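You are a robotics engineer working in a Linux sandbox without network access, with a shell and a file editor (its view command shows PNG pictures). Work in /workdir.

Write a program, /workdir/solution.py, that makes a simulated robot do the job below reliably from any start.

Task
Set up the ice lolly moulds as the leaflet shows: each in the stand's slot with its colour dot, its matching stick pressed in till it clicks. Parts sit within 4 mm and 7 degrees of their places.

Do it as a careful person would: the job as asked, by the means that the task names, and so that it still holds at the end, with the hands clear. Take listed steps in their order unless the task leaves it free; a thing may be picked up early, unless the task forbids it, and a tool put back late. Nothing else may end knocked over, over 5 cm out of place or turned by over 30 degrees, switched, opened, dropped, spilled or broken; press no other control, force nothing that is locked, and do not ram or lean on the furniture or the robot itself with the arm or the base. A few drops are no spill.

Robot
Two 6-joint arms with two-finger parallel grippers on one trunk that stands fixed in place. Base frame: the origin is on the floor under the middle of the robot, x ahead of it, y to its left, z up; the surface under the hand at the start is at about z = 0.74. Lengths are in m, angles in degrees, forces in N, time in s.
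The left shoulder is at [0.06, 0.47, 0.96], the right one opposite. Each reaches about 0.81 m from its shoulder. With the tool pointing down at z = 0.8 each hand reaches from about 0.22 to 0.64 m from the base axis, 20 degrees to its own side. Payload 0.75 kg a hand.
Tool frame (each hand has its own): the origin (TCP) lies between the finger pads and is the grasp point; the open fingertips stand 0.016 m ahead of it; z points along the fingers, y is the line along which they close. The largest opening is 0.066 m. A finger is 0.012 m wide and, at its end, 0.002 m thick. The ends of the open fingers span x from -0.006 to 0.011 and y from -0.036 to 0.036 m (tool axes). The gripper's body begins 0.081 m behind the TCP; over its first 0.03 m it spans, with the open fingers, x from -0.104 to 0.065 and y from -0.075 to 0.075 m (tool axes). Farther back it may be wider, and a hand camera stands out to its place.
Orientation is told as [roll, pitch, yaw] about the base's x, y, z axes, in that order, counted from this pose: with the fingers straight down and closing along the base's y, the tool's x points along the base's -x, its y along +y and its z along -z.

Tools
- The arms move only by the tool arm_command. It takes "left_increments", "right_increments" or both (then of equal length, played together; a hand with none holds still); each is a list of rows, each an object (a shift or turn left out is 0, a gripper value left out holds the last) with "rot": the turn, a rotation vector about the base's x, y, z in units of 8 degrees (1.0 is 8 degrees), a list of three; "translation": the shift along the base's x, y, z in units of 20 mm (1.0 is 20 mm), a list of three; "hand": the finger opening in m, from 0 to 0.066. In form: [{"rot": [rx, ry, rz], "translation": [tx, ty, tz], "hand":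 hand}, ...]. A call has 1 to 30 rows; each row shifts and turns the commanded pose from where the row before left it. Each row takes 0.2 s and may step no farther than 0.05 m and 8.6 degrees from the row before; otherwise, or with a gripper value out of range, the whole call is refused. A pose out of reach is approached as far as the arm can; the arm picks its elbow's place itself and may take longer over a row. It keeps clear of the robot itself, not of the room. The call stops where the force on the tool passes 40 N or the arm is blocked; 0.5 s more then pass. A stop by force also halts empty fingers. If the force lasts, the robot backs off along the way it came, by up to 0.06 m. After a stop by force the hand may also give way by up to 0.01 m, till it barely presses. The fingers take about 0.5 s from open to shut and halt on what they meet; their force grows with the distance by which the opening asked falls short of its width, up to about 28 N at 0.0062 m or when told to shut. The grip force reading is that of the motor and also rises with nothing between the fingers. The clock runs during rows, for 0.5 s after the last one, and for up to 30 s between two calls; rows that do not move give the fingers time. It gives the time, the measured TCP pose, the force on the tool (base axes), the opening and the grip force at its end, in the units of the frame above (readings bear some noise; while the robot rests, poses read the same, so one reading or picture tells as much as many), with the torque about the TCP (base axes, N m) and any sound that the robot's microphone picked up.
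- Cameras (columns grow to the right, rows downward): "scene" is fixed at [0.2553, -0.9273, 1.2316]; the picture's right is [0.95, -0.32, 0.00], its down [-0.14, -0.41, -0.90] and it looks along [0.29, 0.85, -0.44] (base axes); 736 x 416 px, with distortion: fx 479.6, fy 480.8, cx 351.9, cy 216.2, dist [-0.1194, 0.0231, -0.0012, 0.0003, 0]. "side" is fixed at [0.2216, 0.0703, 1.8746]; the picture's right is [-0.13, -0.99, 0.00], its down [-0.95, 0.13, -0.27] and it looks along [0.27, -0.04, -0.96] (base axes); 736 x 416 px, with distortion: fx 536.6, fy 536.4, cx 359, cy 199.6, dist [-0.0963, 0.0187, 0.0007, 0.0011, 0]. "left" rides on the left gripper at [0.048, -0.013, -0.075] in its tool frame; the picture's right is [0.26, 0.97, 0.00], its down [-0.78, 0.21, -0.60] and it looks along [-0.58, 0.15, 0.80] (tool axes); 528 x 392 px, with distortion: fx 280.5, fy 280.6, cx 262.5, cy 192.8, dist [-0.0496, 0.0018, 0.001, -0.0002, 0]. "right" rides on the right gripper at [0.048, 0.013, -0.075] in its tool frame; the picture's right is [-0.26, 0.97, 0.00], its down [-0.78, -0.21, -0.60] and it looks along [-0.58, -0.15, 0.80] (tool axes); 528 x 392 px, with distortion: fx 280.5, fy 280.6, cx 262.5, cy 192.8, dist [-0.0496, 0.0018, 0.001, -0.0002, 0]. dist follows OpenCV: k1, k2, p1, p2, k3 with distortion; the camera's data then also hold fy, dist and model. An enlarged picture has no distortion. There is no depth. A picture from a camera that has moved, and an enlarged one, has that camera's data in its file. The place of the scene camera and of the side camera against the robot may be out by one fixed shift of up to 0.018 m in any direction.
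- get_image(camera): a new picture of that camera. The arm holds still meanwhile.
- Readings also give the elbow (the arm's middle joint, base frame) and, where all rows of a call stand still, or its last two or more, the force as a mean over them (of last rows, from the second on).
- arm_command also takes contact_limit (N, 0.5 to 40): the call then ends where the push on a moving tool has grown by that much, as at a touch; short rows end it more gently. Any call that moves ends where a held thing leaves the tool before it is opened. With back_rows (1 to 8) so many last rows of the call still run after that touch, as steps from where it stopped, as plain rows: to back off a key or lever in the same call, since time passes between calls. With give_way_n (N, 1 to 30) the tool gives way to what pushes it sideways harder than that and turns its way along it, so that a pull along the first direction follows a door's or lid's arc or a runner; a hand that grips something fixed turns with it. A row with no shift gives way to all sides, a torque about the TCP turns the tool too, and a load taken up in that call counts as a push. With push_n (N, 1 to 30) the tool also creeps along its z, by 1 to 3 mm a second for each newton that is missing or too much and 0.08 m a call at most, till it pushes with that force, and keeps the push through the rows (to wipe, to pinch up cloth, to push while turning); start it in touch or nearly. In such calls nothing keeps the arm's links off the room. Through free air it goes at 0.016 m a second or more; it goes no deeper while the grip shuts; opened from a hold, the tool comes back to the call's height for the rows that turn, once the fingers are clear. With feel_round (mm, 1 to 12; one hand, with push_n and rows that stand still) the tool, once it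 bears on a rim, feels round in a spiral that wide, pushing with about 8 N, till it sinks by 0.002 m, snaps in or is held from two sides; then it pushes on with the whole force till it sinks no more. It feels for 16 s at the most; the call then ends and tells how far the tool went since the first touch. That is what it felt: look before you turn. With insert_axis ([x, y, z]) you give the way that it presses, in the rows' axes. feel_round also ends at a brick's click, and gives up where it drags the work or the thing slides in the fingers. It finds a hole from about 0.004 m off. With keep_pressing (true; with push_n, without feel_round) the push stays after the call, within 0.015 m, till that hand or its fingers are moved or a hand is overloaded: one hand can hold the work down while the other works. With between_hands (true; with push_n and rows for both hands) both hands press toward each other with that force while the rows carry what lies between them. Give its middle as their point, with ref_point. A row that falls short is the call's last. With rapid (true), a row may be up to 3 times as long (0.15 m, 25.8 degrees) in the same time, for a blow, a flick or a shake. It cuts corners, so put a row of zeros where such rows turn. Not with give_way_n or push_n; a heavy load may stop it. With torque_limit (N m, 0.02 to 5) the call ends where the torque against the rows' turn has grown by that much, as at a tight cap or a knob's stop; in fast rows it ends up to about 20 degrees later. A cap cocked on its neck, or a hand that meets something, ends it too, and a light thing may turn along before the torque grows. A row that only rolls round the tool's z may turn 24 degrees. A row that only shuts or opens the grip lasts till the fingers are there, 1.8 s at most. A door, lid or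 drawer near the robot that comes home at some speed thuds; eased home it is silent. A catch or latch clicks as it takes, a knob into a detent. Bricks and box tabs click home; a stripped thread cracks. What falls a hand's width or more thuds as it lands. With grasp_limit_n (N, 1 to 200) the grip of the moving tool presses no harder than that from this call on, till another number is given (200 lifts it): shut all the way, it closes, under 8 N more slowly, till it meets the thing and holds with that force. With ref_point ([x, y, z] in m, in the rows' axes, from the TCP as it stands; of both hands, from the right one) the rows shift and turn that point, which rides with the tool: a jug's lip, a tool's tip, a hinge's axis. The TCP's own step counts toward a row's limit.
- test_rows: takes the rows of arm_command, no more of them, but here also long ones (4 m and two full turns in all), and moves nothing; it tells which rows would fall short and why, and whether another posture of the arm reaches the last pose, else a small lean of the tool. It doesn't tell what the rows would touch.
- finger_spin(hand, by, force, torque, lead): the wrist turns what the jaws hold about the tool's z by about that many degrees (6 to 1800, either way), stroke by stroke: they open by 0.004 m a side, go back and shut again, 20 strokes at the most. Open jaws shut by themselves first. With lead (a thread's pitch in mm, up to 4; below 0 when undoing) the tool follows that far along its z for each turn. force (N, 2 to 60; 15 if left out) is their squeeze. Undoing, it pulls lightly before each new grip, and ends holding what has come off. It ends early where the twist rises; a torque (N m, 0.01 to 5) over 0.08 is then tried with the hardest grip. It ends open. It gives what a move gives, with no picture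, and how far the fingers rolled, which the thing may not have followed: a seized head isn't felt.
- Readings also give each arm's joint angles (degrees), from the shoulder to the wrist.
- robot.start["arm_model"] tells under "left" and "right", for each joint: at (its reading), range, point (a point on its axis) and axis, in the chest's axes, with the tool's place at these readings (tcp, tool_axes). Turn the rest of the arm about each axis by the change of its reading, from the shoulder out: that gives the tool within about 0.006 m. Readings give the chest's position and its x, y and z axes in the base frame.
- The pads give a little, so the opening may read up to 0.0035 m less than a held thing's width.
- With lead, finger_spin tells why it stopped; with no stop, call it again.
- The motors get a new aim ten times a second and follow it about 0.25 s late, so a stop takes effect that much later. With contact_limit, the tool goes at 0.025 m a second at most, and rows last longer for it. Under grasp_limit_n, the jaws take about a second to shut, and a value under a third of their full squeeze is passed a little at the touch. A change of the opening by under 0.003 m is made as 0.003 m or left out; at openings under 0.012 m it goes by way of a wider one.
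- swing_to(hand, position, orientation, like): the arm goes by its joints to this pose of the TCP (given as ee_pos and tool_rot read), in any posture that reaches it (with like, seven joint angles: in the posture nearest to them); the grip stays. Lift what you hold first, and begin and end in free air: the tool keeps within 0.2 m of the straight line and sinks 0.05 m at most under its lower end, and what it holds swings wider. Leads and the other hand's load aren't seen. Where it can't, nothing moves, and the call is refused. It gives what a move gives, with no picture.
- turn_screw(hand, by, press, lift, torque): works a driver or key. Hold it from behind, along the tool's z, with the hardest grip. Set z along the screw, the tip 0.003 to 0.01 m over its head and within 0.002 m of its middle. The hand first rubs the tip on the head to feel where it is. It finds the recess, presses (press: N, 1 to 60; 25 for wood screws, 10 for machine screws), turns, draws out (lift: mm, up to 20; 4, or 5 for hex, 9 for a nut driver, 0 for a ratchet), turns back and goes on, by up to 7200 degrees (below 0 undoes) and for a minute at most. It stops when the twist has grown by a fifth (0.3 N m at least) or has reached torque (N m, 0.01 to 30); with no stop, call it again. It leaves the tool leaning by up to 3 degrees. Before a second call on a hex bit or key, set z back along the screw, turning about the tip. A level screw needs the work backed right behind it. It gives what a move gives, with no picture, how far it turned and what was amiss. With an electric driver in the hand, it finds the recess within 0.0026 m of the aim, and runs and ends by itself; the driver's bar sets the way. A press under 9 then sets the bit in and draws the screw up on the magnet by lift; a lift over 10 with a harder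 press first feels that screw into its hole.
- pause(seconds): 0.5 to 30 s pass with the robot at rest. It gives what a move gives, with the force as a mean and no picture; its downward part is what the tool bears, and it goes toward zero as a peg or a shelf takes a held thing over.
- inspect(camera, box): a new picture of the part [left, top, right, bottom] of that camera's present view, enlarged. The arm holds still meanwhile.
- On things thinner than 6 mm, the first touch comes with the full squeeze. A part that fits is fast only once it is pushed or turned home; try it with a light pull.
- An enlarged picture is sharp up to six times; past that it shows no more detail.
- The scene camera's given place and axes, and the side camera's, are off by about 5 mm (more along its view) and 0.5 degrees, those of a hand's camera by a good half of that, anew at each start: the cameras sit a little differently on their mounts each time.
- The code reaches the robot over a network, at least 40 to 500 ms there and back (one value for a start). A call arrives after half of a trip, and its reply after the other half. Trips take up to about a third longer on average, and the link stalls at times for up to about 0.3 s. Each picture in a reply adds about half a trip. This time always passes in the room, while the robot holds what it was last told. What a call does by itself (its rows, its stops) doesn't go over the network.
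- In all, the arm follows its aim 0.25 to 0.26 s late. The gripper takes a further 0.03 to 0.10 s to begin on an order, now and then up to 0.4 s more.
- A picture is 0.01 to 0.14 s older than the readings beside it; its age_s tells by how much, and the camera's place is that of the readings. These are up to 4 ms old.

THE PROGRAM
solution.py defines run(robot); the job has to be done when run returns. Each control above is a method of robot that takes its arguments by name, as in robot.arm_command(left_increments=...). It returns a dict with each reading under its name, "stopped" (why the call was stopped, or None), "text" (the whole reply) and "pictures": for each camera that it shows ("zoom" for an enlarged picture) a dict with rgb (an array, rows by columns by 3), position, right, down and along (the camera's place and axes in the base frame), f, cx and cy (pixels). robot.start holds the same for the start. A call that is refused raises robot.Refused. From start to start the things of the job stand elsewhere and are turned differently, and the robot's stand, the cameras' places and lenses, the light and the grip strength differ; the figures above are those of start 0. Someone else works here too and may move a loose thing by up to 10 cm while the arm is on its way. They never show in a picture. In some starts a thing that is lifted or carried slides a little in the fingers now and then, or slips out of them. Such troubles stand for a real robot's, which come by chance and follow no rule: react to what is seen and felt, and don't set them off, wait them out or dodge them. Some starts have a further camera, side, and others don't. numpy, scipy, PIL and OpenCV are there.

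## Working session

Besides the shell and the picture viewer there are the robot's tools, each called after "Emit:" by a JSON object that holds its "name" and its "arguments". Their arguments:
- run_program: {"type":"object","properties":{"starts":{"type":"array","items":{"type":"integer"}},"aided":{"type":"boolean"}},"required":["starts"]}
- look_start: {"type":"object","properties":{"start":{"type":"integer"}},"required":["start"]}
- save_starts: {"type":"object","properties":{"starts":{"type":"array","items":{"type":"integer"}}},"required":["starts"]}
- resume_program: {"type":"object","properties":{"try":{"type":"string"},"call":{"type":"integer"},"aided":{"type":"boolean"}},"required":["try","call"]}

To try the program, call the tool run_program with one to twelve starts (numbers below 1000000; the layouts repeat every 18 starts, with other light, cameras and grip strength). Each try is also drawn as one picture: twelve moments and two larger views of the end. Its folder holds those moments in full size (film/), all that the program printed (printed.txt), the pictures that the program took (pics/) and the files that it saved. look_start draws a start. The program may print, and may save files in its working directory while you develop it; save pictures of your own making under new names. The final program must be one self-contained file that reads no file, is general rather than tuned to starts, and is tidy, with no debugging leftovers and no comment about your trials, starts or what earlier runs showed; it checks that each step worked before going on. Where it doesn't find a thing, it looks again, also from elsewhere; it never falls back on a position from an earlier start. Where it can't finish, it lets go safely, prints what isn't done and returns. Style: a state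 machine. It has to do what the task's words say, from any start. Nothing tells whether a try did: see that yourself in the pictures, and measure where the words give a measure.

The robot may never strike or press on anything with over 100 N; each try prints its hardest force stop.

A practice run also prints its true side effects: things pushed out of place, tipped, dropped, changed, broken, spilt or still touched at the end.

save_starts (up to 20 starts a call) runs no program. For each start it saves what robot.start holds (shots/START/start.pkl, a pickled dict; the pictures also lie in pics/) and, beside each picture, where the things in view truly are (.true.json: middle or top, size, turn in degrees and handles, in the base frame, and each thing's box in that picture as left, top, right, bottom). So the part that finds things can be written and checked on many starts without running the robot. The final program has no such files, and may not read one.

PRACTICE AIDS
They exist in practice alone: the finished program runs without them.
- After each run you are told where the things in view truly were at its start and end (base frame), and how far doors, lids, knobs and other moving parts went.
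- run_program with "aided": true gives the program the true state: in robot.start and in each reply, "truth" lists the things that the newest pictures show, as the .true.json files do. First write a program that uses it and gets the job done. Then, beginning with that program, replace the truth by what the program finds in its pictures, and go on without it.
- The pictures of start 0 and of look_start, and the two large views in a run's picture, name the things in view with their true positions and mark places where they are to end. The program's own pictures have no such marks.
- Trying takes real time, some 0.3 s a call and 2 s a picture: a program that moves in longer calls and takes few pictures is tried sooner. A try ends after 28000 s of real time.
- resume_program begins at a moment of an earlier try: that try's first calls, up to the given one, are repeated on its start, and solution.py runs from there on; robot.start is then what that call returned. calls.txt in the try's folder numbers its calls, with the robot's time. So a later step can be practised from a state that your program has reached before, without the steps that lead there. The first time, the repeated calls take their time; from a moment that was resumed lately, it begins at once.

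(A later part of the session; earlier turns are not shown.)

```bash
                return costs.flat[index], stick @ grasp.T[0], take
        return np.inf, None, None

    def way_out(self, arm):
        """Tool poses that bring the part just gripped clear of its surroundings."""
        T, part = arm.T, arm.held
        if (T @ arm.in_hand)[2, 2] > 0.9:
            ways = [[0.06 * UP + inward * unit((shoulder(arm.hand) - T[:3, 3]) * [1, 1, 0])] for inward in (0, 0.012)]
        else:
            ways = [[0.05 * UP], [-0.05 * T[:3, 2] + 0.01 * UP]]
            ways += [[out + rise * UP, out + 0.05 * UP] for radius in (0.015, 0.03, 0.06, 0.09)
                     for out in circle(radius) for rise in (0.002, radius / 3)]

        def trouble(way):
            marks = np.vstack([np.zeros(3), way])
            steps = np.vstack([np.linspace(a, b, 9)[1:] for a, b in zip(marks, marks[1:])])
            q = arm.joints(shifted(T, steps))
            if not np.isfinite(strain(q[-1])) or np.isnan(q).any():
                return np.inf
            rubbing = np.maximum(0.004 - clearance(arm_balls(arm, q), self.world.boxes(part), 0, 0.004), 0)
            lengths = np.linalg.norm(np.diff(np.vstack([marks[0], steps]), axis=0), axis=1)
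            return lengths @ (1 + np.square(rubbing / 0.002)) + 10 * rubbing[-1]

        return [shifted(T, step) for step in min(ways, key=trouble)]
E
cat > parts/75_travel.py <<'E'


# ---------------------------------------------------------------- getting about

class Setback(Exception):
    """A step did not work; the state machine tries it anew."""


def home_of(arm):
    return arm.joints(pose(aim(-20 * SIDE[arm.hand], 20), (0.33, 0.40 * SIDE[arm.hand], 1.05)))


def joint_leg(arm, start, end):
    """Joint angles on the straight way between two postures, about one row apart."""
    tools = arm.pose_at(np.linspace(start, end, 9))
    steps = np.array([apart(A, B) for A, B in zip(tools, tools[1:])]).max(0) * 8
    count = int(max(steps[0] / (30 if arm.held else 40), steps[1] / 7.5, np.abs(end - start).max() / 9)) + 1
    return np.linspace(start, end, count + 1)[1:]


def sight_line(arm, R):
    """The direction in which the hand's camera sees past its fingertips when the tool is turned by R."""
    return R @ arm.mount[:3, :3] @ unit(np.array([0, -0.4, 1]))


class Navigator:
    """Finds and follows ways through free air."""

    def __init__(self, world, arms):
        self.world, self.arms = world, arms

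    def gaps(self, arm, q, opening=None):
        """Gap between the arm at joint angles q and everything else, the other arm included."""
        balls, other = arm_balls(arm, q, opening), self.arms[OTHER[arm.hand]]
        gaps = clearance(balls, self.world.boxes(arm.held, other.held), TABLE, 0.04)
        near = np.linalg.norm(arm.pose_at(q)[..., :3, 3] - other.T[:3, 3], axis=-1) < 0.55
        if near.any():
            gaps[near] = np.minimum(gaps[near], gap_between(balls[near][..., ::2, :], arm_balls(other, other.q)[::2]))
        return gaps

    def exits(self, arm, q):
        """Postures through which the arm might leave this one."""
        T = arm.pose_at(q)
        inward = unit((shoulder(arm.hand) - T[:3, 3]) * [1, 1, 0])
        poses = [shifted(T, 0.05 * UP), shifted(backed(T, 0.06), 0.02 * UP), shifted(T, 0.12 * UP + 0.02 * inward),
                 shifted(backed(T, 0.07), 0.09 * UP), shifted(T, 0.2 * UP + 0.08 * inward)]
        options = arm.joints(np.array(poses))
        return [q] + [option for option in options if np.isfinite(strain(option)) and np.abs(option - q).max() < 70]

    def route(self, arm, goal, opening):
        """Legs that keep clear of what is known, and high over the table where they are far from both ends."""
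        def room_at(q):
            return np.array([self.gaps(arm, q, opening), clearance(arm_balls(arm, q, opening), [], TABLE, 1) / 3])

        ends = np.array([arm.q, goal])
        room_at_ends, places, spare = room_at(ends), arm.pose_at(ends)[:, :3, 3], {}

        def room(start, end):
            key = (start.tobytes(), end.tobytes())
            if key not in spare:
                q = np.linspace(start, end, 2 * len(joint_leg(arm, start, end)) + 3)
                away = np.linalg.norm(arm.pose_at(q)[:, None, :3, 3] - places, axis=-1)
                wanted = np.minimum((room_at_ends[:, None] - 0.003 + 0.12 * away).min(-1), 0.025)
                spare[key] = (room_at(q) - wanted).min()
            return spare[key]

        ways = [[arm.q, out, *via, into, goal] for via in ([], [home_of(arm)])
                for out in self.exits(arm, arm.q) for into in self.exits(arm, goal)]
        ways = [[(a, b) for a, b in zip(way, way[1:]) if a is not b] for way in ways]
        ways.sort(key=lambda way: sum(np.abs(b - a).max() + 5 for a, b in way))
        for tolerance in (0, 0.005, 0.012):
            for way in ways:
                if all(room(a, b) > -tolerance for a, b in way):
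                    return [joint_leg(arm, a, b) for a, b in way]
        raise Setback(f"the {arm.hand} arm finds no free way")

    def travel(self, arm, goal, opening=None):
        """Go to a posture or a tool pose."""
        goal = arm.joints(goal) if goal.ndim == 2 else goal
        if np.isnan(goal).any():
            raise Setback(f"the {arm.hand} arm cannot reach there")
        arm.follow(self.route(arm, goal, opening), opening)

    def make_room_for(self, arm):
        self.park(self.arms[OTHER[arm.hand]])

    def park(self, arm):
        if np.abs(arm.q - home_of(arm)).max() > 6:
            self.travel(arm, home_of(arm))

    def vantage(self, arm, T, points, opening):
        """A free posture near the tool pose T from which the camera sees the most of the points."""
        across = np.arange(-0.06, 0.061, 0.02)
        offsets = np.array(list(itertools.product(across, across, (0, 0.025, 0.05))))
        q = arm.joints(shifted(T, offsets))
        able = np.isfinite(strain(q))
        if not able.any():
            raise Setback(f"the {arm.hand} arm cannot reach there")
        q, offsets = q[able], offsets[able]
        merit = (arm.sees(q, points, opening) - 2.5 * np.linalg.norm(offsets, axis=1) - 0.05 * strain(q)
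                 + 100 * np.minimum(self.gaps(arm, q, opening), 0.012))
        return q[merit.argmax()]

    def viewpoints(self, arm, target):
        """Free postures from which the hand's camera has the target above its fingertips: postures, eyes, costs."""
        toward, distances = heading(target - shoulder(arm.hand)), np.array([0.19, 0.24, 0.30])
        R = np.array([aim(toward + swing, lean, roll) for swing in range(-75, 76, 25) for lean in range(0, 71, 14)
                      for roll in range(-135, 136, 45)])
        eyes = target - distances[:, None, None] * sight_line(arm, R)
        q = arm.joints(pose(R, eyes - R @ arm.mount[:3, 3])).reshape(-1, 6)
        costs = strain(q) + np.abs(q - arm.q).max(-1) / 150 + 0.4 * np.repeat(np.arange(len(distances)), len(R))
        able = np.isfinite(costs)
        q, eyes, costs = q[able], eyes.reshape(-1, 3)[able], costs[able]
        rays = np.concatenate([np.linspace(target, eyes, 40, axis=1)[:, 2:], np.zeros((len(q), 38, 1))], -1)
        costs += 4 * (clearance(rays, self.world.fixtures()) < 0.002)
        free = (self.gaps(arm, q, WIDE_OPEN) > 0.03) & (arm.pose_at(q)[:, 2, 3] > TABLE + 0.07)
        return q[free], eyes[free], costs[free]
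E
cat > parts/80_scout.py <<'E'


# ---------------------------------------------------------------- looking about

# Tool poses of the left arm (x, y, azimuth, lean, roll) from which its camera covers its half of the table.
SWEEP = ((0.32, 0.35, -45, 45, -135), (0.56, 0.45, 0, 30, -135), (0.62, 0.35, 0, 30, -135),
         (0.56, 0.25, -20, 45, -135), (0.52, 0.08, -45, 45, -135), (0.38, 0.15, -45, 30, -135),
         (0.32, 0.05, -45, 30, -135))
# Views of the stand by the left arm: place along it, azimuth, lean, roll and distance.
STAND_VIEWS = ((0.04, -10, 30, -90, 0.27), (0.06, -15, 25, 0, 0.25), (0.06, -30, 30, 30, 0.28))
SLOT_MIDDLES = np.c_[SLOT_PLACES, np.zeros((6, 2))]
LOOKALIKES = pose(np.array([about(2, 90), about(1, 180), about(1, 180) @ about(2, 90)]))


def corners(shape, T):
    return apply(T, np.vstack([solid[::len(solid) // 12] for solid in SHAPES[shape]]))


class Scout:
    """Keeps the picture of the world true, with the hands' cameras."""

    def __init__(self, world, arms, navigator):
        self.world, self.arms, self.navigator = world, arms, navigator

    def view(self, arm, goal):
        self.navigator.travel(arm, goal, None if arm.held else WIDE_OPEN)
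        return arm.look()

    def view_of(self, arm, points, near):
        """A picture of the points from somewhere near that tool pose."""
        return self.view(arm, self.navigator.vantage(arm, near, points, arm.opening if arm.held else WIDE_OPEN))

    def sweep(self, arm):
        side = SIDE[arm.hand]
        self.navigator.make_room_for(arm)
        return [self.view(arm, pose(aim(azimuth * side, lean, roll * side), (x, y * side, 1.1)))
                for x, y, azimuth, lean, roll in SWEEP]

    def stand_views(self, arm, middle):
        side, shots = SIDE[arm.hand], []
        self.navigator.make_room_for(arm)
        for along, azimuth, lean, roll, distance in STAND_VIEWS:
            R = aim(azimuth * side, lean, roll * side)
            eye = middle + [0, along * side, 0] - distance * sight_line(arm, R)
            T = pose(R, np.maximum(eye - R @ arm.mount[:3, 3], [-1, -1, 0.92]))
            if np.isfinite(strain(arm.joints(T))):
                shots.append(self.view(arm, T))
        return shots

    def survey(self):
        """Look over the whole table, calibrate the arms on the stand and find everything."""
        world, shots = self.world, []
        for arm in self.arms.values():
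            shots += self.sweep(arm)
            arm.balance(shots[-len(SWEEP):])
            places = [place for shot in shots for _, place in dot_row(shot)]
            if places:
                shots += self.stand_views(arm, np.mean(places, 0) - [DOT_OFFSET, 0, 0])
        row = max(map(dot_row, shots[::-1]), key=len)
        if len(row) < 6:
            raise Setback("the stand's dots are not to be seen")
        world.order = [colour for colour, _ in row]
        world.stand = calibrate(self.arms.values(), shots, world.order, stand_from(row, world.order))
        self.find_fixtures(shots)
        for colour in HUES:
            for kind, T in find_pair(shots, world, colour).items():
                world.parts[kind, colour].T = T

    def find_fixtures(self, shots):
        world = self.world
        world.drainer, world.heaps = find_drainer(shots), find_heaps(shots)
        world.leaflet = find_leaflet(shots, world.stand)

    def stand_seen(self, shot):
        """Correct the pose of the stand from one picture, if it is about where it was thought to be."""
        world, prior = self.world, belief((4, 4, 2), (0.6, 0.6, 1.5))
        fit = stand_fit(shot, world.order, levelled(world.stand, STAND_TOP), prior, wide=True)
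        if fit.support < 35 or not dots_near(shot, world.order, fit.T, 0.002):
            return False
        world.move_stand(fit.T)
        return True

    def find_stand(self):
        """Look for the stand anew, first where it was and then over the whole table."""
        world, arms = self.world, [arm for arm in self.arms.values() if not arm.held]
        for look in (lambda arm: self.stand_views(arm, world.stand[:3, 3]), self.sweep):
            for arm in arms:
                shot = max(look(arm), key=lambda shot: len(dot_row(shot)), default=None)
                if shot and dot_row(shot):
                    world.move_stand(stand_from(dot_row(shot), world.order))
                    self.stand_seen(shot)
                    return
        raise Setback("the stand is not to be seen")

    def apart_from_partner(self, shot, part):
        """The shot without the other part of that colour, if that one is in the stand."""
        partner = self.world.partner(part)
        if not partner.seated:
            return shot
        return shot.without(part.colour, grown(shot.silhouette(SOLIDS[partner.kind], partner.T), 5))

    def lying_fit(self, shot, part, T, prior):
        shot = self.apart_from_partner(shot, part)
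        return part_fit(shot, part.kind, part.colour, T, prior, blind=cover_for(shot, self.world, part.colour))

    def recognised(self, shot, part):
        """Correct the pose of a lying part from a picture of all of it, if that shows it as it was thought to lie."""
        prior = belief((6, 6, 3), (4, 4, 8))
        fit = self.lying_fit(shot, part, part.T, prior)
        doubt = fit.score < 0.88 or any(self.lying_fit(shot, part, fit.T @ turn, prior).gain > 1.03 * fit.gain
                                        for turn in LOOKALIKES)
        if fit.score < 0.7 or fit.support < 15 or (doubt and not part.studied):
            return False
        part.T = fit.T
        for other in self.world.loose():
            if other is not part and apart(other.T, part.T)[0] < 130 and shot.shows(corners(other.kind, other.T)).all():
                fit = self.lying_fit(shot, other, other.T, prior)
                other.T = fit.T if fit.score > 0.88 and fit.support > 50 else other.T
        return True

    def still_there(self, shot, part):
        """Correct the pose of a lying part from close by, unless the picture speaks against its being there."""
        fit = self.lying_fit(shot, part, part.T, belief((3, 3, 1.5), (1.5, 1.5, 4)))
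        if fit.score > 0.7 and fit.support >= 15 and np.less(apart(fit.T, part.T), (8, 12)).all():
            part.T = fit.T
            return True
        return fit.area < 300

    def seen_in_hand(self, shot, arm, spread=((4, 2, 4), (4, 8, 4))):
        """Correct the pose of the part in that arm's fingers; the spread is given in the tool's axes."""
        part, hinge = arm.held, pose(p=PINCH)
        shot, prior = self.apart_from_partner(shot, part), belief(*spread, arm.T[:3, :3])

        def fit_from(in_hand, reaches):
            return part_fit(shot, part.kind, part.colour, arm.T @ in_hand, prior, reaches)

        fit = fit_from(arm.in_hand, (20, 14, 10, 7, 5, 3))
        if fit.score < 0.88:
            guesses = [hinge @ pose(about(1, swing)) @ inverse(hinge) @ arm.in_hand @ pose(about(2, roll), slide * UP)
                       for swing in range(0, 360, 20) for roll in (0, 90) for slide in (-0.012, 0, 0.012)]
            proof = evidence(shot, part.colour, hiding(shot, part.colour))
            guesses.sort(key=lambda guess: -proof[shot.silhouette(SOLIDS[part.kind], arm.T @ guess)].sum())
            rival = max((fit_from(guess, (20, 14, 10, 7, 5, 3)) for guess in guesses[:8]), key=lambda fit: fit.gain)
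            fit = rival if rival.gain > 1.1 * fit.gain else fit
        if fit.score < 0.7 or fit.support < 15:
            return False
        arm.in_hand = inverse(arm.T) @ fit.T
        return True

    def seen_in_slot(self, shot, part):
        """Correct the pose of a mould, or of a stick with its mould, that is in the stand."""
        goal, foot = self.world.goal(part), self.world.goal(self.world.parts["mould", part.colour]) @ pose(p=-0.03 * UP)
        prior = belief((3, 3, 2), (4, 4, 3))
        starts = [nudged(foot, (0, 0, 0, *tip, 0)) @ inverse(foot) @ goal
                  for tip in ((0, 0), (9, 0), (-9, 0), (0, 9), (0, -9))]
        fit = max((part_fit(shot, "seated " + part.kind, part.colour, start, prior, (10, 7, 5, 3, 3), expected=goal)
                   for start in starts), key=lambda fit: fit.gain)
        if fit.score < 0.75 or fit.support < 25:
            return False
        part.T = fit.T
        if part.kind == "stick":
            self.world.partner(part).T = fit.T @ inverse(STICK_IN_MOULD)
        return True

    def study(self, part, place):
        """Look at a place from three sides and take the part's pose from that, if it lies there."""
        options = {arm: self.navigator.viewpoints(arm, place) for arm in self.arms.values() if not arm.held}
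        arm = max(options, key=lambda arm: np.exp(-options[arm][2]).sum())
        (q, eyes, costs), shots = options[arm], []
        self.navigator.make_room_for(arm)
        for _ in range(min(3, len(q))):
            best = costs.argmin()
            shots.append(self.apart_from_partner(self.view(arm, q[best]), part))
            costs = costs + 5 * np.exp(-np.square(np.linalg.norm(unit(eyes - place) - unit(eyes[best] - place), axis=1) / 0.5))
        found = sightings(shots, self.world, part.colour, thorough=True)
        for k, guess in enumerate(found):
            if guess.kind == part.kind and all(apart(other.T, guess.T)[0] > 30 for other in found[:k]):
                part.T, part.studied = guess.T, True
                return True
        return False

    def locate(self, part):
        """Look for a part: where it was last, then wherever its colour shows, then under the drainer."""
        world = self.world
        if part.last_place is not None and self.study(part, np.r_[part.last_place[:2], TABLE + 0.025]):
            return True
        shots = [shot for arm in self.arms.values() for shot in self.sweep(arm)]
        self.find_fixtures(shots)
        shots = [self.apart_from_partner(shot, part) for shot in shots]
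        leads = [guess.T[:3, 3] for guess in sightings(shots, world, part.colour) if guess.kind == part.kind][:2]
        leads += [shot.on_level(pixel, TABLE + 0.025) for shot, pixel in patches_of(shots, world, part.colour, 1)][:4]
        if world.drainer is not None:
            leads.append(world.drainer[:3, 3] - 0.04 * UP)
        return any(self.study(part, place) for k, place in enumerate(leads)
                   if all(np.linalg.norm(place - other) > 0.05 for other in leads[:k]))
E
python - <<'E'
s=open('/workdir/parts/50_arm.py').read()
s=s[:s.index('class Calibration:')]+'''def calibrate(arms, shots, order, stand):
    """Find the arms' errors and the stand's pose together, from the shots that show the stand. Gives that pose."""
    arms, size, slack = list(arms), len(Arm.ERROR_SPREAD), np.diag([0.5] * 3 + [0.2] * 3) ** 2

    def view_in(shot, prior, wide):
        fit = stand_fit(shot, order, stand, prior, wide)
        information = fit.information @ np.linalg.inv(np.eye(6) + slack @ fit.information)
        values, vectors = np.linalg.eigh((information + information.T) / 2)
        return shot.q, inverse(shot.T) @ fit.T, (vectors * np.sqrt(np.abs(values))).T * (fit.support >= 70)

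    def stand_at(x):
        return pose(about(2, x[-1]), (*x[-3:-1] * MM, STAND_TOP))

    def misfit(x, views):
        terms, wanted = [x[:2 * size] / np.tile(Arm.ERROR_SPREAD, 2)], stand_at(x)
        for arm, errors, (q, seen, weights) in zip(arms, x[:2 * size].reshape(2, -1), views):
            found = arm.camera_at(q, errors) @ seen
            turn = Rotation.from_matrix(found[:, :3, :3] @ wanted[:3, :3].T).as_rotvec()
            error = (weights @ np.c_[(found[:, :3, 3] - wanted[:3, 3]) / MM, turn / DEG][..., None])[..., 0]
            terms.append((error / (1 + np.square(error).sum(1, keepdims=True) / 12) ** 0.25).ravel())
        return np.concatenate(terms)

    for prior, wide in ((belief([25] * 3, [3] * 3), True), (belief([4] * 3, [1] * 3), False)):
        views = [[view_in(shot, prior, wide) for shot in shots
                  if shot.arm is arm and shot.shows(apply(stand, DOTS)).sum() >= 2] for arm in arms]
        if not all(views):
            raise Setback("one hand has not seen the stand")
        start = np.concatenate([arm.errors for arm in arms] + [stand[:2, 3] / MM, [heading(stand[:, 0])]])
        x = least_squares(misfit, start, max_nfev=25, args=([list(map(np.array, zip(*own))) for own in views],)).x
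        stand = stand_at(x)
        for arm, errors in zip(arms, x[:2 * size].reshape(2, -1)):
            arm.errors = errors
        for shot in shots:
            shot.T = shot.arm.camera_at(shot.q)
    return stand
'''
s=s.replace('''class Stopped(Exception):
    """A move ended early: on a touch, or because the held part left the fingers."""
''','''class Setback(Exception):
    """A step did not work; the state machine tries it anew."""


class Stopped(Setback):
    """A move ended early: on a touch, or because the held part left the fingers."""
''')
open('/workdir/parts/50_arm.py','w').write(s)
s=open('/workdir/parts/75_travel.py').read()
s=s.replace('''class Setback(Exception):
    """A step did not work; the state machine tries it anew."""


''','')
open('/workdir/parts/75_travel.py','w').write(s)
s=open('/workdir/parts/80_scout.py').read()
s=s.replace("SLOT_MIDDLES = np.c_[SLOT_PLACES, np.zeros((6, 2))]\n","")
open('/workdir/parts/80_scout.py','w').write(s)
E
cat > parts/90_job.py <<'E'


# ---------------------------------------------------------------- the job

SQUEEZE = {"top": 14, "middle": 14, "flange": 20, "blade": 20, "handle": 200}
PRESS_FORCES = (4, 8, 12, 16, 21, 27)
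PATIENCE = 7


class Job:
    """The state machine: each state is a method that does one step, checks it and gives the next state."""

    def __init__(self, robot):
        self.robot, self.world = robot, World()
        self.arms = {hand: Arm(robot, hand) for hand in HANDS}
        self.navigator = Navigator(self.world, self.arms)
        self.scout = Scout(self.world, self.arms, self.navigator)
        self.planner = self.part = self.arm = self.outlook = self.reach = self.target = None
        self.errands, self.setbacks, self.checks = [], 0, 0

    def run(self):
        state = self.survey
        while state:
            try:
                state = state()
            except (Setback, self.robot.Refused) as trouble:
                state = self.after(trouble, state)

    def after(self, trouble, state):
        """The state that follows a failed one."""
        print(f"{self.part or 'job'}, {state.__name__}: {trouble}")
        if self.part:
            self.part.setbacks += 1
        if not self.part or state == self.recover:
            self.setbacks += 1
        if state == self.finish:
            return self.report
        return self.recover if self.setbacks < PATIENCE else self.finish

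    def due(self):
        """The parts that are left of the first unfinished step, those that gave little trouble first."""
        for step in self.world.steps():
            left = [part for part in step if not part.seated and part.setbacks < PATIENCE
                    and (part.kind == "mould" or self.world.partner(part).seated)]
            if left:
                return sorted(left, key=lambda part: part.setbacks // 3)
        return []

    def may_seat(self, part):
        return part in self.due() and part not in self.errands

    def plan(self, part):
        self.part, self.outlook = part, self.planner.outlook(part, self.may_seat(part))
        self.reach = self.planner.pick(part, self.outlook, self.world.boxes(part))
        return self.reach and self.reach.cost < HOPELESS

    def crooked(self, part):
        rim = pose(p=(0, 0, {"mould": 0.0375, "stick": 0.005}[part.kind]))
        distance, angle = mismatch(part.T @ rim, self.world.goal(part) @ rim)
        return distance > 3.5 or angle > 5.5

    def tool_for(self, T):
        """The tool pose, near the present one, that brings the held part to pose T."""
        return like(T, self.arm.T @ self.arm.in_hand) @ inverse(self.arm.in_hand)

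    # ---- states

    def survey(self):
        self.scout.survey()
        self.planner = Planner(self.world, self.arms)
        self.errands = self.planner.hemmed_in()
        return self.choose

    def choose(self):
        """Find missing parts, then fetch those that would get hemmed in, then follow the leaflet."""
        for self.part in self.world.parts.values():
            if self.part.T is None and self.part.setbacks < PATIENCE:
                return self.search
        self.errands = [part for part in self.errands if part.T is not None and part.setbacks < 3]
        due = self.due()
        if not due:
            self.part = None
            return self.check
        if any(self.plan(part) for part in self.errands + due):
            return self.approach
        self.part = part = due[0]
        self.errands = [other for other in self.world.loose() if other is not part and not other.stops
                        and min(apart(other.T, T)[0] for T in (part.T, self.world.goal(part))) < 120]
        if not self.errands:
            part.lose(part.T)
        raise Setback("there is no way to take it")

    def search(self):
        if not self.scout.locate(self.part):
            self.part.setbacks += 2
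            raise Setback("it is not to be seen")
        return self.choose

    def approach(self):
        """Take a good look at the part, then bring the open fingers in front of it."""
        part, self.arm = self.part, self.reach.arm
        self.navigator.make_room_for(self.arm)
        if not self.scout.recognised(self.scout.view_of(self.arm, corners(part.kind, part.T), self.reach.off()), part):
            part.lose(part.T)
            raise Setback("it does not lie as expected")
        part.studied = False
        self.reach = self.planner.pick(part, self.outlook, self.world.boxes(part), [self.arm.hand])
        if not self.reach:
            raise Setback("this hand cannot take it")
        self.navigator.travel(self.arm, self.reach.off(), self.reach.opening)
        return self.grasp

    def grasp(self):
        arm, part, reach, planned = self.arm, self.part, self.reach, self.part.T
        if not self.scout.still_there(arm.look(), part):
            part.lose(part.T)
            raise Setback("it has been moved")
        reach.T = part.T @ inverse(planned) @ reach.T
        arm.glide(reach.off(0.035), reach.T)
        arm.settle(reach.T)
        self.shut_on(arm, part.T, reach.grasp)
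        arm.glide(*self.planner.way_out(arm))
        return self.carry

    def shut_on(self, arm, T, grasp):
        """Shut the fingers on the part at pose T and check that they meet something of its width."""
        arm.grip(0, SQUEEZE[grasp.feature])
        thickness = next(feature[4] for feature in FEATURES[self.part.kind] if feature[0] == grasp.feature) * MM
        if not max(thickness - 0.006, 0.001) < arm.opening < grasp.width + 0.008:
            raise Setback("the fingers have not got it")
        arm.hold(self.part, T)

    def carry(self):
        """See how the part lies in the fingers and choose where it goes next."""
        arm, part, planner = self.arm, self.part, self.planner
        if not self.scout.seen_in_hand(arm.look(), arm) and arm.opening < 0.001:
            raise Setback("it has left the fingers")
        grasp, outlook = grasp_of(arm), self.outlook
        costs = planner.lay_costs(arm, part, outlook.stops, grasp)[..., 0] + np.minimum(outlook.lying, HOPELESS)[:, None]
        stop, turn = best_of(costs)
        options = [(costs[stop, turn], self.set_down, outlook.stops[stop] @ HALF_TURN[turn] @ grasp.T[0])]
        if self.may_seat(part):
            costs = planner.seat_costs(arm, part, grasp)[:, 0]
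            options.append((costs.min(), self.aim, self.world.goal(part) @ HALF_TURN[costs.argmin()] @ grasp.T[0]))
            if grasp.feature[0] == "blade":
                cost, *meeting = planner.meeting(arm)
                options.append((cost, self.hand_over, meeting))
        cost, state, self.target = min(options, key=lambda option: option[0])
        return state if np.isfinite(cost) else self.put_back

    def set_down(self):
        arm, part, stop = self.arm, self.part, self.target @ self.arm.in_hand
        self.navigator.make_room_for(arm)
        self.navigator.travel(arm, shifted(self.target, 0.03 * UP))
        before = arm.in_hand
        self.scout.seen_in_hand(arm.look(), arm)
        if apart(before, arm.in_hand)[1] > 12:
            raise Setback("it has turned in the fingers")
        part.stops += 1
        part.setbacks += part.stops > 2
        self.errands = [other for other in self.errands if other is not part]
        return self.leave(self.tool_for(stop))

    def put_back(self):
        """With nowhere to take the part in this grasp, lower it as it is onto a free place and start afresh."""
        arm, part = self.arm, self.part
        part.setbacks += 1
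        turns = (about(2, np.arange(0, 360, 30)) @ (arm.T @ arm.in_hand)[:3, :3])[:, None]
        poses = resting(part.kind, turns, np.unique(self.outlook.stops[:, :3, 3] * [1, 1, 0], axis=0)).reshape(-1, 4, 4)
        poses = np.vstack([shifted(poses, height * UP) for height in (0, 0.015, 0.03)])
        costs = self.planner.lay_costs(arm, part, poses, grasp_of(arm))[:, 0, 0] + 200 * poses[:, 2, 3]
        self.navigator.make_room_for(arm)
        self.navigator.travel(arm, shifted(poses[costs.argmin()], 0.03 * UP) @ inverse(arm.in_hand))
        self.leave(self.tool_for(poses[costs.argmin()]))
        part.lose(part.T)
        return self.choose

    def leave(self, T):
        """Lower the tool to T, let go and back off."""
        arm = self.arm
        arm.glide(shifted(T, 0.001 * UP), step=6)
        self.part.T, arm.held = arm.T @ arm.in_hand, None
        arm.grip(arm.opening + PLAY)
        arm.glide(backed(arm.T))
        return self.choose

    def hand_over(self):
        """Hold the stick out by its blade; the other hand takes it by its handle."""
        giver, taker, (meeting, take) = self.arm, self.arms[OTHER[self.arm.hand]], self.target
        grasp = self.planner.takes[np.argmin([mismatch(inverse(take) @ T, np.eye(4))[1] for T in self.planner.takes.T])]

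        def taking():
            return giver.T @ giver.in_hand @ take

        self.navigator.park(taker)
        self.navigator.travel(giver, meeting)
        self.scout.seen_in_hand(giver.look(), giver)
        self.navigator.travel(taker, backed(taking(), 0.08), grasp.opening())
        for distance, spread in ((0.035, 5), (0, 3)):
            if not self.scout.seen_in_hand(taker.look(), giver, ([spread] * 3, [spread] * 3)):
                raise Setback("the taking hand does not see it")
            if gap_between(arm_balls(taker, taker.joints(taking())), placed(giver.T, hand_balls(giver.hand, giver.opening))) < 0:
                raise Setback("it has slid too far in the fingers")
            taker.glide(backed(taking(), distance))
        taker.settle(taking())
        self.shut_on(taker, giver.T @ giver.in_hand, grasp)
        self.arm, giver.held = taker, None
        giver.grip(giver.opening + PLAY)
        giver.glide(backed(giver.T, 0.06))
        taker.take(giver.reply)
        return self.carry

    def aim(self):
        """Hold the part over the stand where both it and its place can be seen, then right over its place."""
        arm, part, world = self.arm, self.part, self.world
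        slot = world.order.index(part.colour)
        mould, height = world.parts["mould", part.colour], ENTRY[part.kind]
        marks = corners("seated mould", world.goal(mould)) if part.kind == "stick" else np.vstack([
            apply(world.goal(mould), ring(15, 23, 0, 8)), apply(world.stand, np.repeat(DOTS[max(slot - 1, 0):slot + 2], 3, 0))])
        self.navigator.make_room_for(arm)
        shot = self.scout.view_of(arm, marks, shifted(self.target, (height + 0.01) * UP))
        before = arm.in_hand
        seen = self.scout.stand_seen(shot)
        if not self.scout.seen_in_hand(shot, arm):
            raise Setback("it is not to be seen in the fingers")
        if part.kind == "stick":
            seen = self.scout.seen_in_slot(
                shot.without(part.colour, grown(shot.silhouette(SOLIDS["stick"], arm.T @ arm.in_hand), 5)), mould)
        if not seen:
            self.scout.find_stand()
            raise Setback("its place is not where it was")
        if apart(before, arm.in_hand)[1] > 12:
            raise Setback("it has turned in the fingers")
        self.target = world.goal(part)
        if part.kind == "stick":
            self.target = levelled(mould.T, self.target[2, 3])
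        self.navigator.travel(arm, shifted(self.tool_for(self.target), height * UP))
        return self.insert

    def insert(self):
        arm, part = self.arm, self.part
        before = arm.in_hand
        if not self.scout.seen_in_hand(arm.look(), arm, ((2, 1, 2), (1.5, 4, 1.5))) or apart(before, arm.in_hand)[1] > 12:
            raise Setback("it has turned in the fingers")
        T = self.tool_for(self.target)
        gate = shifted(T, {"mould": 0.042, "stick": 0.012}[part.kind] * UP)
        arm.heard_click = False
        arm.glide(shifted(T, ENTRY[part.kind] * UP), gate, step=6)
        arm.settle(gate)
        for height in {"mould": (0.025, 0.0015), "stick": (0.003,)}[part.kind]:
            arm.glide(shifted(T, height * UP), step=5)
            if difference(arm.T, T)[2] > height / MM + 5:
                raise Setback("it does not go in")
        return self.press if part.kind == "stick" else self.release

    def press(self):
        """Press the stick down harder and harder until it clicks."""
        arm, T = self.arm, self.tool_for(self.target)
        for force in PRESS_FORCES:
            if not arm.heard_click:
                try:
                    arm.press(T, force)
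                except Stopped:
                    break
        self.part.clicked |= arm.heard_click
        return self.release

    def release(self):
        arm = self.arm
        arm.relax()
        self.part.T, arm.held = arm.T @ arm.in_hand, None
        arm.grip(arm.opening + SEAT_PLAY + 0.001)
        arm.glide(backed(arm.T))
        return self.verify

    def verify(self):
        """See that the part is in its place, upright and, if it is a stick, has clicked."""
        arm, part, goal = self.arm, self.part, self.world.goal(self.part)
        marks = np.vstack([corners("seated " + part.kind, goal), apply(self.world.stand, np.repeat(DOTS, 3, 0))])
        shot = self.scout.view_of(arm, marks, shifted(arm.T, 0.02 * UP))
        self.scout.stand_seen(shot)
        if not self.scout.seen_in_slot(shot, part):
            self.scout.find_stand()
            if not any(self.scout.seen_in_slot(shot, part) for shot in self.scout.stand_views(arm, goal[:3, 3])):
                part.lose(goal)
                raise Setback("it is not in its place")
        part.seated = True
        if (self.crooked(part) or (part.kind == "stick" and not part.clicked)) and part.setbacks < PATIENCE:
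            part.setbacks += 1
            return self.straighten
        return self.choose

    def straighten(self):
        """Take hold of a part that is in the stand, set it upright and, if it is a stick, press it once more."""
        part, world = self.part, self.world
        grasps = self.planner.square[part.kind]
        costs = np.array([self.planner.seat_costs(arm, part, grasps) for arm in self.arms.values()])
        hand, turn, k = best_of(costs)
        if not np.isfinite(costs.min()):
            raise Setback("no hand gets at it")
        self.arm = arm = self.arms[HANDS[hand]]

        def taking():
            return like(part.T, world.goal(part) @ HALF_TURN[turn]) @ grasps.T[k]

        self.navigator.make_room_for(arm)
        shot = self.scout.view_of(arm, corners("seated " + part.kind, part.T), backed(taking()))
        self.scout.stand_seen(shot)
        if not self.scout.seen_in_slot(shot, part):
            return self.verify
        self.navigator.travel(arm, backed(taking()), grasps[k].opening(SEAT_PLAY))
        arm.glide(taking())
        arm.settle(taking())
        self.shut_on(arm, part.T, grasps[k])
        self.target, arm.heard_click = world.goal(part), part.clicked
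        T = self.tool_for(self.target)
        arm.glide(shifted(arm.T, 0.003 * UP), shifted(T, 0.005 * UP), shifted(T, 0.0015 * UP), step=3)
        return self.press if part.kind == "stick" else self.release

    def recover(self):
        """See what the hands hold after a setback, get them into free air and go on."""
        reply = self.robot.pause(seconds=1.0)
        for arm in self.arms.values():
            arm.take(reply)
            if arm.held and (arm.opening < 0.001 or (
                    reply[arm.hand + "_finger_force"] < 2 and not self.scout.seen_in_hand(arm.look(), arm))):
                arm.held.lose(arm.T)
                arm.held = None
        for arm in sorted(self.arms.values(), key=lambda arm: arm.held is not None):
            if self.navigator.gaps(arm, arm.q[None])[0] < 0.01:
                arm.relax()
                if arm.held:
                    arm.glide(*self.planner.way_out(arm))
                else:
                    arm.grip(arm.opening + PLAY)
                    arm.glide(backed(arm.T))
        for self.arm in self.arms.values():
            if self.arm.held:
                return self.carry
        return self.choose if self.planner else self.survey

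    def check(self):
        """Look over the finished stand with each hand and straighten what has been pushed crooked."""
        self.checks += 1
        for self.arm, colours in zip(self.arms.values(), (self.world.order[:3], self.world.order[3:])):
            shots = self.scout.stand_views(self.arm, self.world.stand[:3, 3])
            for colour in colours:
                mould, stick = (self.world.parts[kind, colour] for kind in SOLIDS)
                part, verdicts = stick if stick.seated else mould, []
                for shot in shots if part.seated else ():
                    if self.scout.stand_seen(shot) and self.scout.seen_in_slot(shot, part):
                        verdicts.append(self.crooked(part))
                if part.seated and 2 * sum(verdicts) >= len(verdicts) and self.checks < PATIENCE:
                    self.part = part
                    return self.straighten
        return self.finish

    def finish(self):
        """Leave whatever is still held on the table and take both hands clear."""
        for self.arm in self.arms.values():
            if self.arm.held:
                self.part = self.arm.held
                self.put_back()
        for arm in self.arms.values():
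            self.navigator.park(arm)
        return self.report

    def report(self):
        left = [str(part) for part in self.world.parts.values()
                if not part.seated or self.crooked(part) or (part.kind == "stick" and not part.clicked)]
        print("Not done: " + ", ".join(left) if left else "All six moulds and sticks are in place.")


def run(robot):
    Job(robot).run()
E
cat > devrun.py <<'E'
import pickle,time,os,traceback
np.set_printoptions(suppress=True,precision=1,linewidth=200)
LOG=[]; TRUTH={}
class Rec:
    def __init__(s,robot): s.r=robot; s.start=robot.start; s.Refused=robot.Refused; s.note('start',{},robot.start)
    def note(s,n,k,r):
        LOG.append((n,k,r))
        for t in r.get('truth',[]): TRUTH[t['name']]=t
        if r.get('heard') or r.get('stopped'): print('     !',len(LOG)-1,r.get('heard'),str(r.get('stopped'))[:150])
    def __getattr__(s,n):
        f=getattr(s.r,n)
        def g(**k):
            r=f(**k); s.note(n,k,r); return r
        return g
def true_of(part):
    t=TRUTH.get(f'{part.colour} lolly {part.kind}')
    return '' if not t else f"true {(np.array(t['centre'])*1e3).round().astype(int).tolist()} {t['tilt']:.0f} {t['yaw']:.0f}"
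def est(T): return 'None' if T is None else f"{(T[:3,3]*1e3).round().astype(int).tolist()} {np.arccos(np.clip(T[2,2],-1,1))/DEG:.0f} {heading(T[:,0]):.0f}"
FITS=[]
_part_fit=part_fit
def part_fit(*a,**k):
    f=_part_fit(*a,**k); FITS.append(f); return f
_stand_fit=stand_fit
def stand_fit(*a,**k):
    f=_stand_fit(*a,**k); FITS.append(f); return f
def traced(name):
    f=getattr(Scout,name)
    def g(self,shot,*a,**k):
        FITS.clear(); x=a[0] if a else None
        get=lambda: self.world.stand if x is None else (x.in_hand if isinstance(x,Arm) else x.T)
        before=get(); ok=f(self,shot,*a,**k); fit=FITS[0] if name!='seen_in_slot' else max(FITS,key=lambda f:f.gain)
        if name=='seen_in_slot': before=self.world.goal(x)
        print(f"     {name} #{len(LOG)-1} {'ok' if ok else 'NO'} s{fit.score:.2f} n{fit.support} a{fit.area} fits{len(FITS)}",difference(like(get(),before),before) if ok else '',
              [round(g.gain/max(fit.gain,1),2) for g in FITS[1:4]] if name=='recognised' else '')
        return ok
    setattr(Scout,name,g)
for n in ('stand_seen','recognised','still_there','seen_in_hand','seen_in_slot'): traced(n)
_study=Scout.study
def study(self,part,place):
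    ok=_study(self,part,place); print('     study',part,(place*1e3).round(),ok,est(part.T),true_of(part),'#',len(LOG)-1); return ok
Scout.study=study
class Pick(pickle.Pickler):
    def persistent_id(s,o): return 'robot' if isinstance(o,Rec) else None
def dev_run(robot):
    R=Rec(robot); t0=time.time(); job=Job(R); state=job.survey; base=0
    if os.path.exists('/workdir/resume.txt') and robot.start['t']>1:
        path=open('/workdir/resume.txt').read().strip()
        class Un(pickle.Unpickler):
            def persistent_load(s,p): return R
            def find_class(s,m,n): return globals()[n] if n in globals() and not m.startswith('numpy') else super().find_class(m,n)
        job,name,base=Un(open(path,'rb')).load(); job.planner=Planner(job.world,job.arms); state=getattr(job,name); LOG[:0]=[('old',{},{})]*base
    try:
        while state:
            name=state.__name__; p=job.part; a=job.arm
            if name in ('choose','check') and job.planner:
                try:
                    P,job.planner=job.planner,None; o,job.outlook=job.outlook,None
                    Pick(open(f'state_{len(LOG)-1}.pkl','wb')).dump((job,name,len(LOG)-1))
                except Exception as e: print('nopickle',e)
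                job.planner,job.outlook=P,o
            s=f'[{len(LOG)-1} {time.time()-t0:.0f}s] {name}'
            if name in ('approach','grasp'):
                r=job.reach; s+=f" {p} {r.arm.hand} {r.grasp.feature} c{r.cost:.1f} g{r.grasp.cost:.1f} w{r.grasp.width/MM:.0f} l{lean_of(r.grasp.T):.0f} wl{lean_of(r.T):.0f} gap{clearance(placed(r.T,hand_balls(r.arm.hand,r.opening)),job.world.boxes(p),0)/MM:.0f} {est(p.T)} {true_of(p)}"
            elif a and a.held: s+=f" {a.hand} o{a.opening/MM:.1f} l{lean_of(inverse(a.in_hand)):.0f} F{a.reply[a.hand+'_contact_force']} {est(a.T@a.in_hand)} {true_of(a.held)}"
            elif name=='choose' and p: s+=f' after {p} {est(p.T)} {true_of(p)}'
            print(s,flush=True)
            try: state=state()
            except (Setback,R.Refused) as trouble: state=job.after(trouble,state)
            if name=='survey' and job.planner: print('   errands',[str(p) for p in job.errands],'stand',est(job.world.stand),'drainer',est(job.world.drainer))
            if time.time()-t0>LIMIT: print('dev time limit'); break
    except Exception: traceback.print_exc(file=sys.stdout)
    finally: pickle.dump(LOG,open('log.pkl','wb'))
import sys
LIMIT=1500
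run=dev_run
E
python build.py devrun.py; python -c "import solution"; python - <<'E'
import re
s=open('/workdir/t13.py').read()
a=s.index('def survey'); b=s.index("if __name__")
s=s[:a]+'''def survey(arms,shots):
    w=World(); row=max(map(dot_row,shots[::-1]),key=len); w.order=[c for c,_ in row]
    w.stand=calibrate(arms.values(),shots,w.order,stand_from(row,w.order)); return w,None
'''+s[b:].replace('len(cal.views),','')
open('/workdir/t13.py','w').write(s)
E
python t13.py 18
```

```text
18 drainer [-1.  -1.  -0.5] True    t 15
```

Emit:
{"name": "run_program", "arguments": {"starts": [0], "aided": true}}

```text
start 0: the program ran to its end; ended at 1576 s after 780 calls; force stops 0; side effects: lolly stick purple is still touched; picture: runs/021_start0/film.png
truly, at the start (base frame, m): lolly stand middle [0.493, -0.052, 0.762], turned -91.0 degrees; red lolly mould middle [0.463, 0.357, 0.785], turned -90.0 degrees; orange lolly mould middle [0.474, 0.241, 0.785], turned -135.0 degrees; yellow lolly mould middle [0.549, 0.421, 0.777], turned -172.0 degrees; green lolly mould middle [0.701, 0.262, 0.754], turned 180.0 degrees; blue lolly mould middle [0.29, 0.108, 0.777], turned 174.0 degrees; purple lolly mould middle [0.565, 0.305, 0.785], turned 1.0 degrees; red lolly stick middle [0.398, -0.21, 0.76], turned -54.0 degrees; orange lolly stick middle [0.679, -0.333, 0.759], turned 162.0 degrees; yellow lolly stick middle [0.44, -0.354, 0.768], turned 1.0 degrees; green lolly stick middle [0.681, -0.425, 0.759], turned -148.0 degrees; blue lolly stick middle [0.398, -0.445, 0.759], turned 22.0 degrees; purple lolly stick middle [0.58, -0.202, 0.76], turned 37.0 degrees; square white board middle [0.545, 0.25, 0.744], turned -90.0 degrees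; grey drainer middle [0.539, -0.353, 0.771], turned -91.0 degrees
truly, at the end (base frame, m): lolly stand middle [0.491, -0.053, 0.762], turned -92.0 degrees; red lolly mould middle [0.493, 0.026, 0.784], turned -92.0 degrees; orange lolly mould middle [0.486, -0.183, 0.784], turned -92.0 degrees; yellow lolly mould middle [0.346, -0.194, 0.754], turned 100.0 degrees; green lolly mould middle [0.293, -0.119, 0.754], turned 56.0 degrees; blue lolly mould middle [0.491, -0.027, 0.784], turned -92.0 degrees; purple lolly mould middle [0.488, -0.131, 0.784], turned -92.0 degrees; red lolly stick middle [0.493, 0.026, 0.817], turned -93.0 degrees; orange lolly stick middle [0.679, -0.333, 0.759], turned 162.0 degrees; yellow lolly stick middle [0.44, -0.354, 0.768], turned 1.0 degrees; green lolly stick middle [0.681, -0.425, 0.759], turned -148.0 degrees; blue lolly stick middle [0.488, -0.027, 0.821], turned -92.0 degrees; purple lolly stick middle [0.484, -0.127, 0.871], turned 88.0 degrees; grey drainer middle [0.539, -0.353, 0.771], turned -91.0 degrees; lolly leaflet middle [0.791, -0.057, 0.873], turned -86.0 degrees; white cake box right side middle [0.368, 0.599, 0.741], turned to -0.0 degrees (shut 90.0, open 0.0)
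truly, parts that move: white cake box right lid wing turns from 90 (shut) to 0 (open) degrees: 0 at the start, 0 to 0 on the way, 0 at the end; white cake box right back ear turns from 90 (shut) to 0 (open) degrees: 0 at the start, 0 to 0 on the way, 0 at the end; white cake box right side turns from 90 (shut) to 0 (open) degrees: -0 at the start, -0 to -0 on the way, -0 at the end; white cake box right front ear turns from 90 (shut) to 0 (open) degrees: -0 at the start, -0 to -0 on the way, -0 at the end
<run_path>.Job'>: import of module '<run_path>' failed
[739 1433s] choose after purple stick [368, 0, 759] 110 -90 true [369, 0, 760] 109 89
[739 1433s] approach purple stick left blade c0.9 g0.0 w11 l105 wl5 gap11 [368, 0, 759] 110 -90 true [369, 0, 760] 109 89
     recognised #742 ok s0.93 n137 a7264 fits5 [-2.2 -1.2  0.1  0.8  1.6 -0.6] [np.float32(0.31), np.float32(0.17), np.float32(0.07)]
[743 1440s] grasp purple stick left blade c0.9 g0.0 w11 l100 wl9 gap13 [366, -2, 759] 109 -95 true [369, 0, 760] 109 89
     still_there #744 ok s0.93 n105 a6905 fits1 [ 0.2  1.   0.6 -1.8  0.3 -0.3] 
[749 1447s] carry left o10.1 l100 F[1.0, -0.6, -4.2] [372, -3, 814] 111 -94 true [374, -4, 815] 109 90
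     seen_in_hand #750 ok s0.90 n133 a15475 fits1 [-1.8 -0.  -1.1 -1.5 -5.6 -0.1] 
[750 1448s] hand_over left o10.1 l105 F[1.0, -0.6, -4.2] [372, -5, 816] 117 -90 true [374, -4, 815] 109 90
     seen_in_hand #753 ok s0.77 n97 a14888 fits9 [0.9 0.2 1.1 0.3 1.7 0.2] 
     seen_in_hand #755 ok s0.95 n65 a4698 fits1 [ 2.1 -1.2 -0.3  1.4  0.  -2.6] 
     seen_in_hand #757 ok s0.95 n82 a7143 fits1 [-1.3 -0.8  0.  -0.3  0.6  3.2] 
[763 1472s] carry right o9.0 l0 F[2.2, 1.6, -2.5] [375, 0, 872] 38 -88 true [377, 1, 871] 38 92
     seen_in_hand #764 ok s0.96 n87 a9451 fits1 [-0.5  0.1  0.4 -1.4  3.4 -0.3] 
[764 1473s] aim right o9.0 l4 F[2.2, 1.6, -2.5] [376, -1, 873] 39 -87 true [377, 1, 871] 38 92
     stand_seen #767 ok s0.00 n69 a0 fits1 [-0.7  0.1  0.6  0.1  0.1  0.1] 
     seen_in_hand #767 ok s0.97 n46 a9828 fits1 [-0.2 -0.4 -0.9  1.6 -5.3  0.6] 
     seen_in_slot #767 ok s0.88 n72 a4688 fits5 [ 1.   4.3 -0.6  6.8  0.  -0.4] 
[768 1482s] insert right o9.0 l2 F[-11.4, -9.7, -2.1] [485, -125, 873] 1 -92 true [485, -126, 871] 4 88
     seen_in_hand #769 ok s0.95 n73 a4348 fits1 [ 0.   0.1  1.1 -0.5  0.9 -0.2] 
purple stick, insert: it does not go in
[773 1489s] recover right o9.0 l1 F[-4.5, -2.7, 10.7] [489, -124, 825] 0 -92 true [488, -124, 824] 2 87
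[776 1495s] carry right o9.0 l1 F[0.6, 0.0, -4.0] [486, -123, 882] 1 -92 true [486, -123, 881] 3 87
     seen_in_hand #777 ok s0.96 n70 a4961 fits1 [-0.   0.1  0.1 -0.3  0.3 -0.4] 
[777 1496s] aim right o9.0 l1 F[0.6, 0.0, -4.0] [486, -123, 882] 1 -92 true [486, -123, 881] 3 87
     stand_seen #779 ok s0.00 n70 a0 fits1 [-0.1 -0.1  0.1 -0.  -0.1 -0. ] 
     seen_in_hand #779 ok s0.97 n51 a9755 fits1 [-0.1 -0.2 -2.5  0.9 -3.   0.5] 
     seen_in_slot #779 ok s0.89 n72 a4374 fits5 [ 1.   3.7 -0.7  6.7 -0.6 -0.3] 
dev time limit
```

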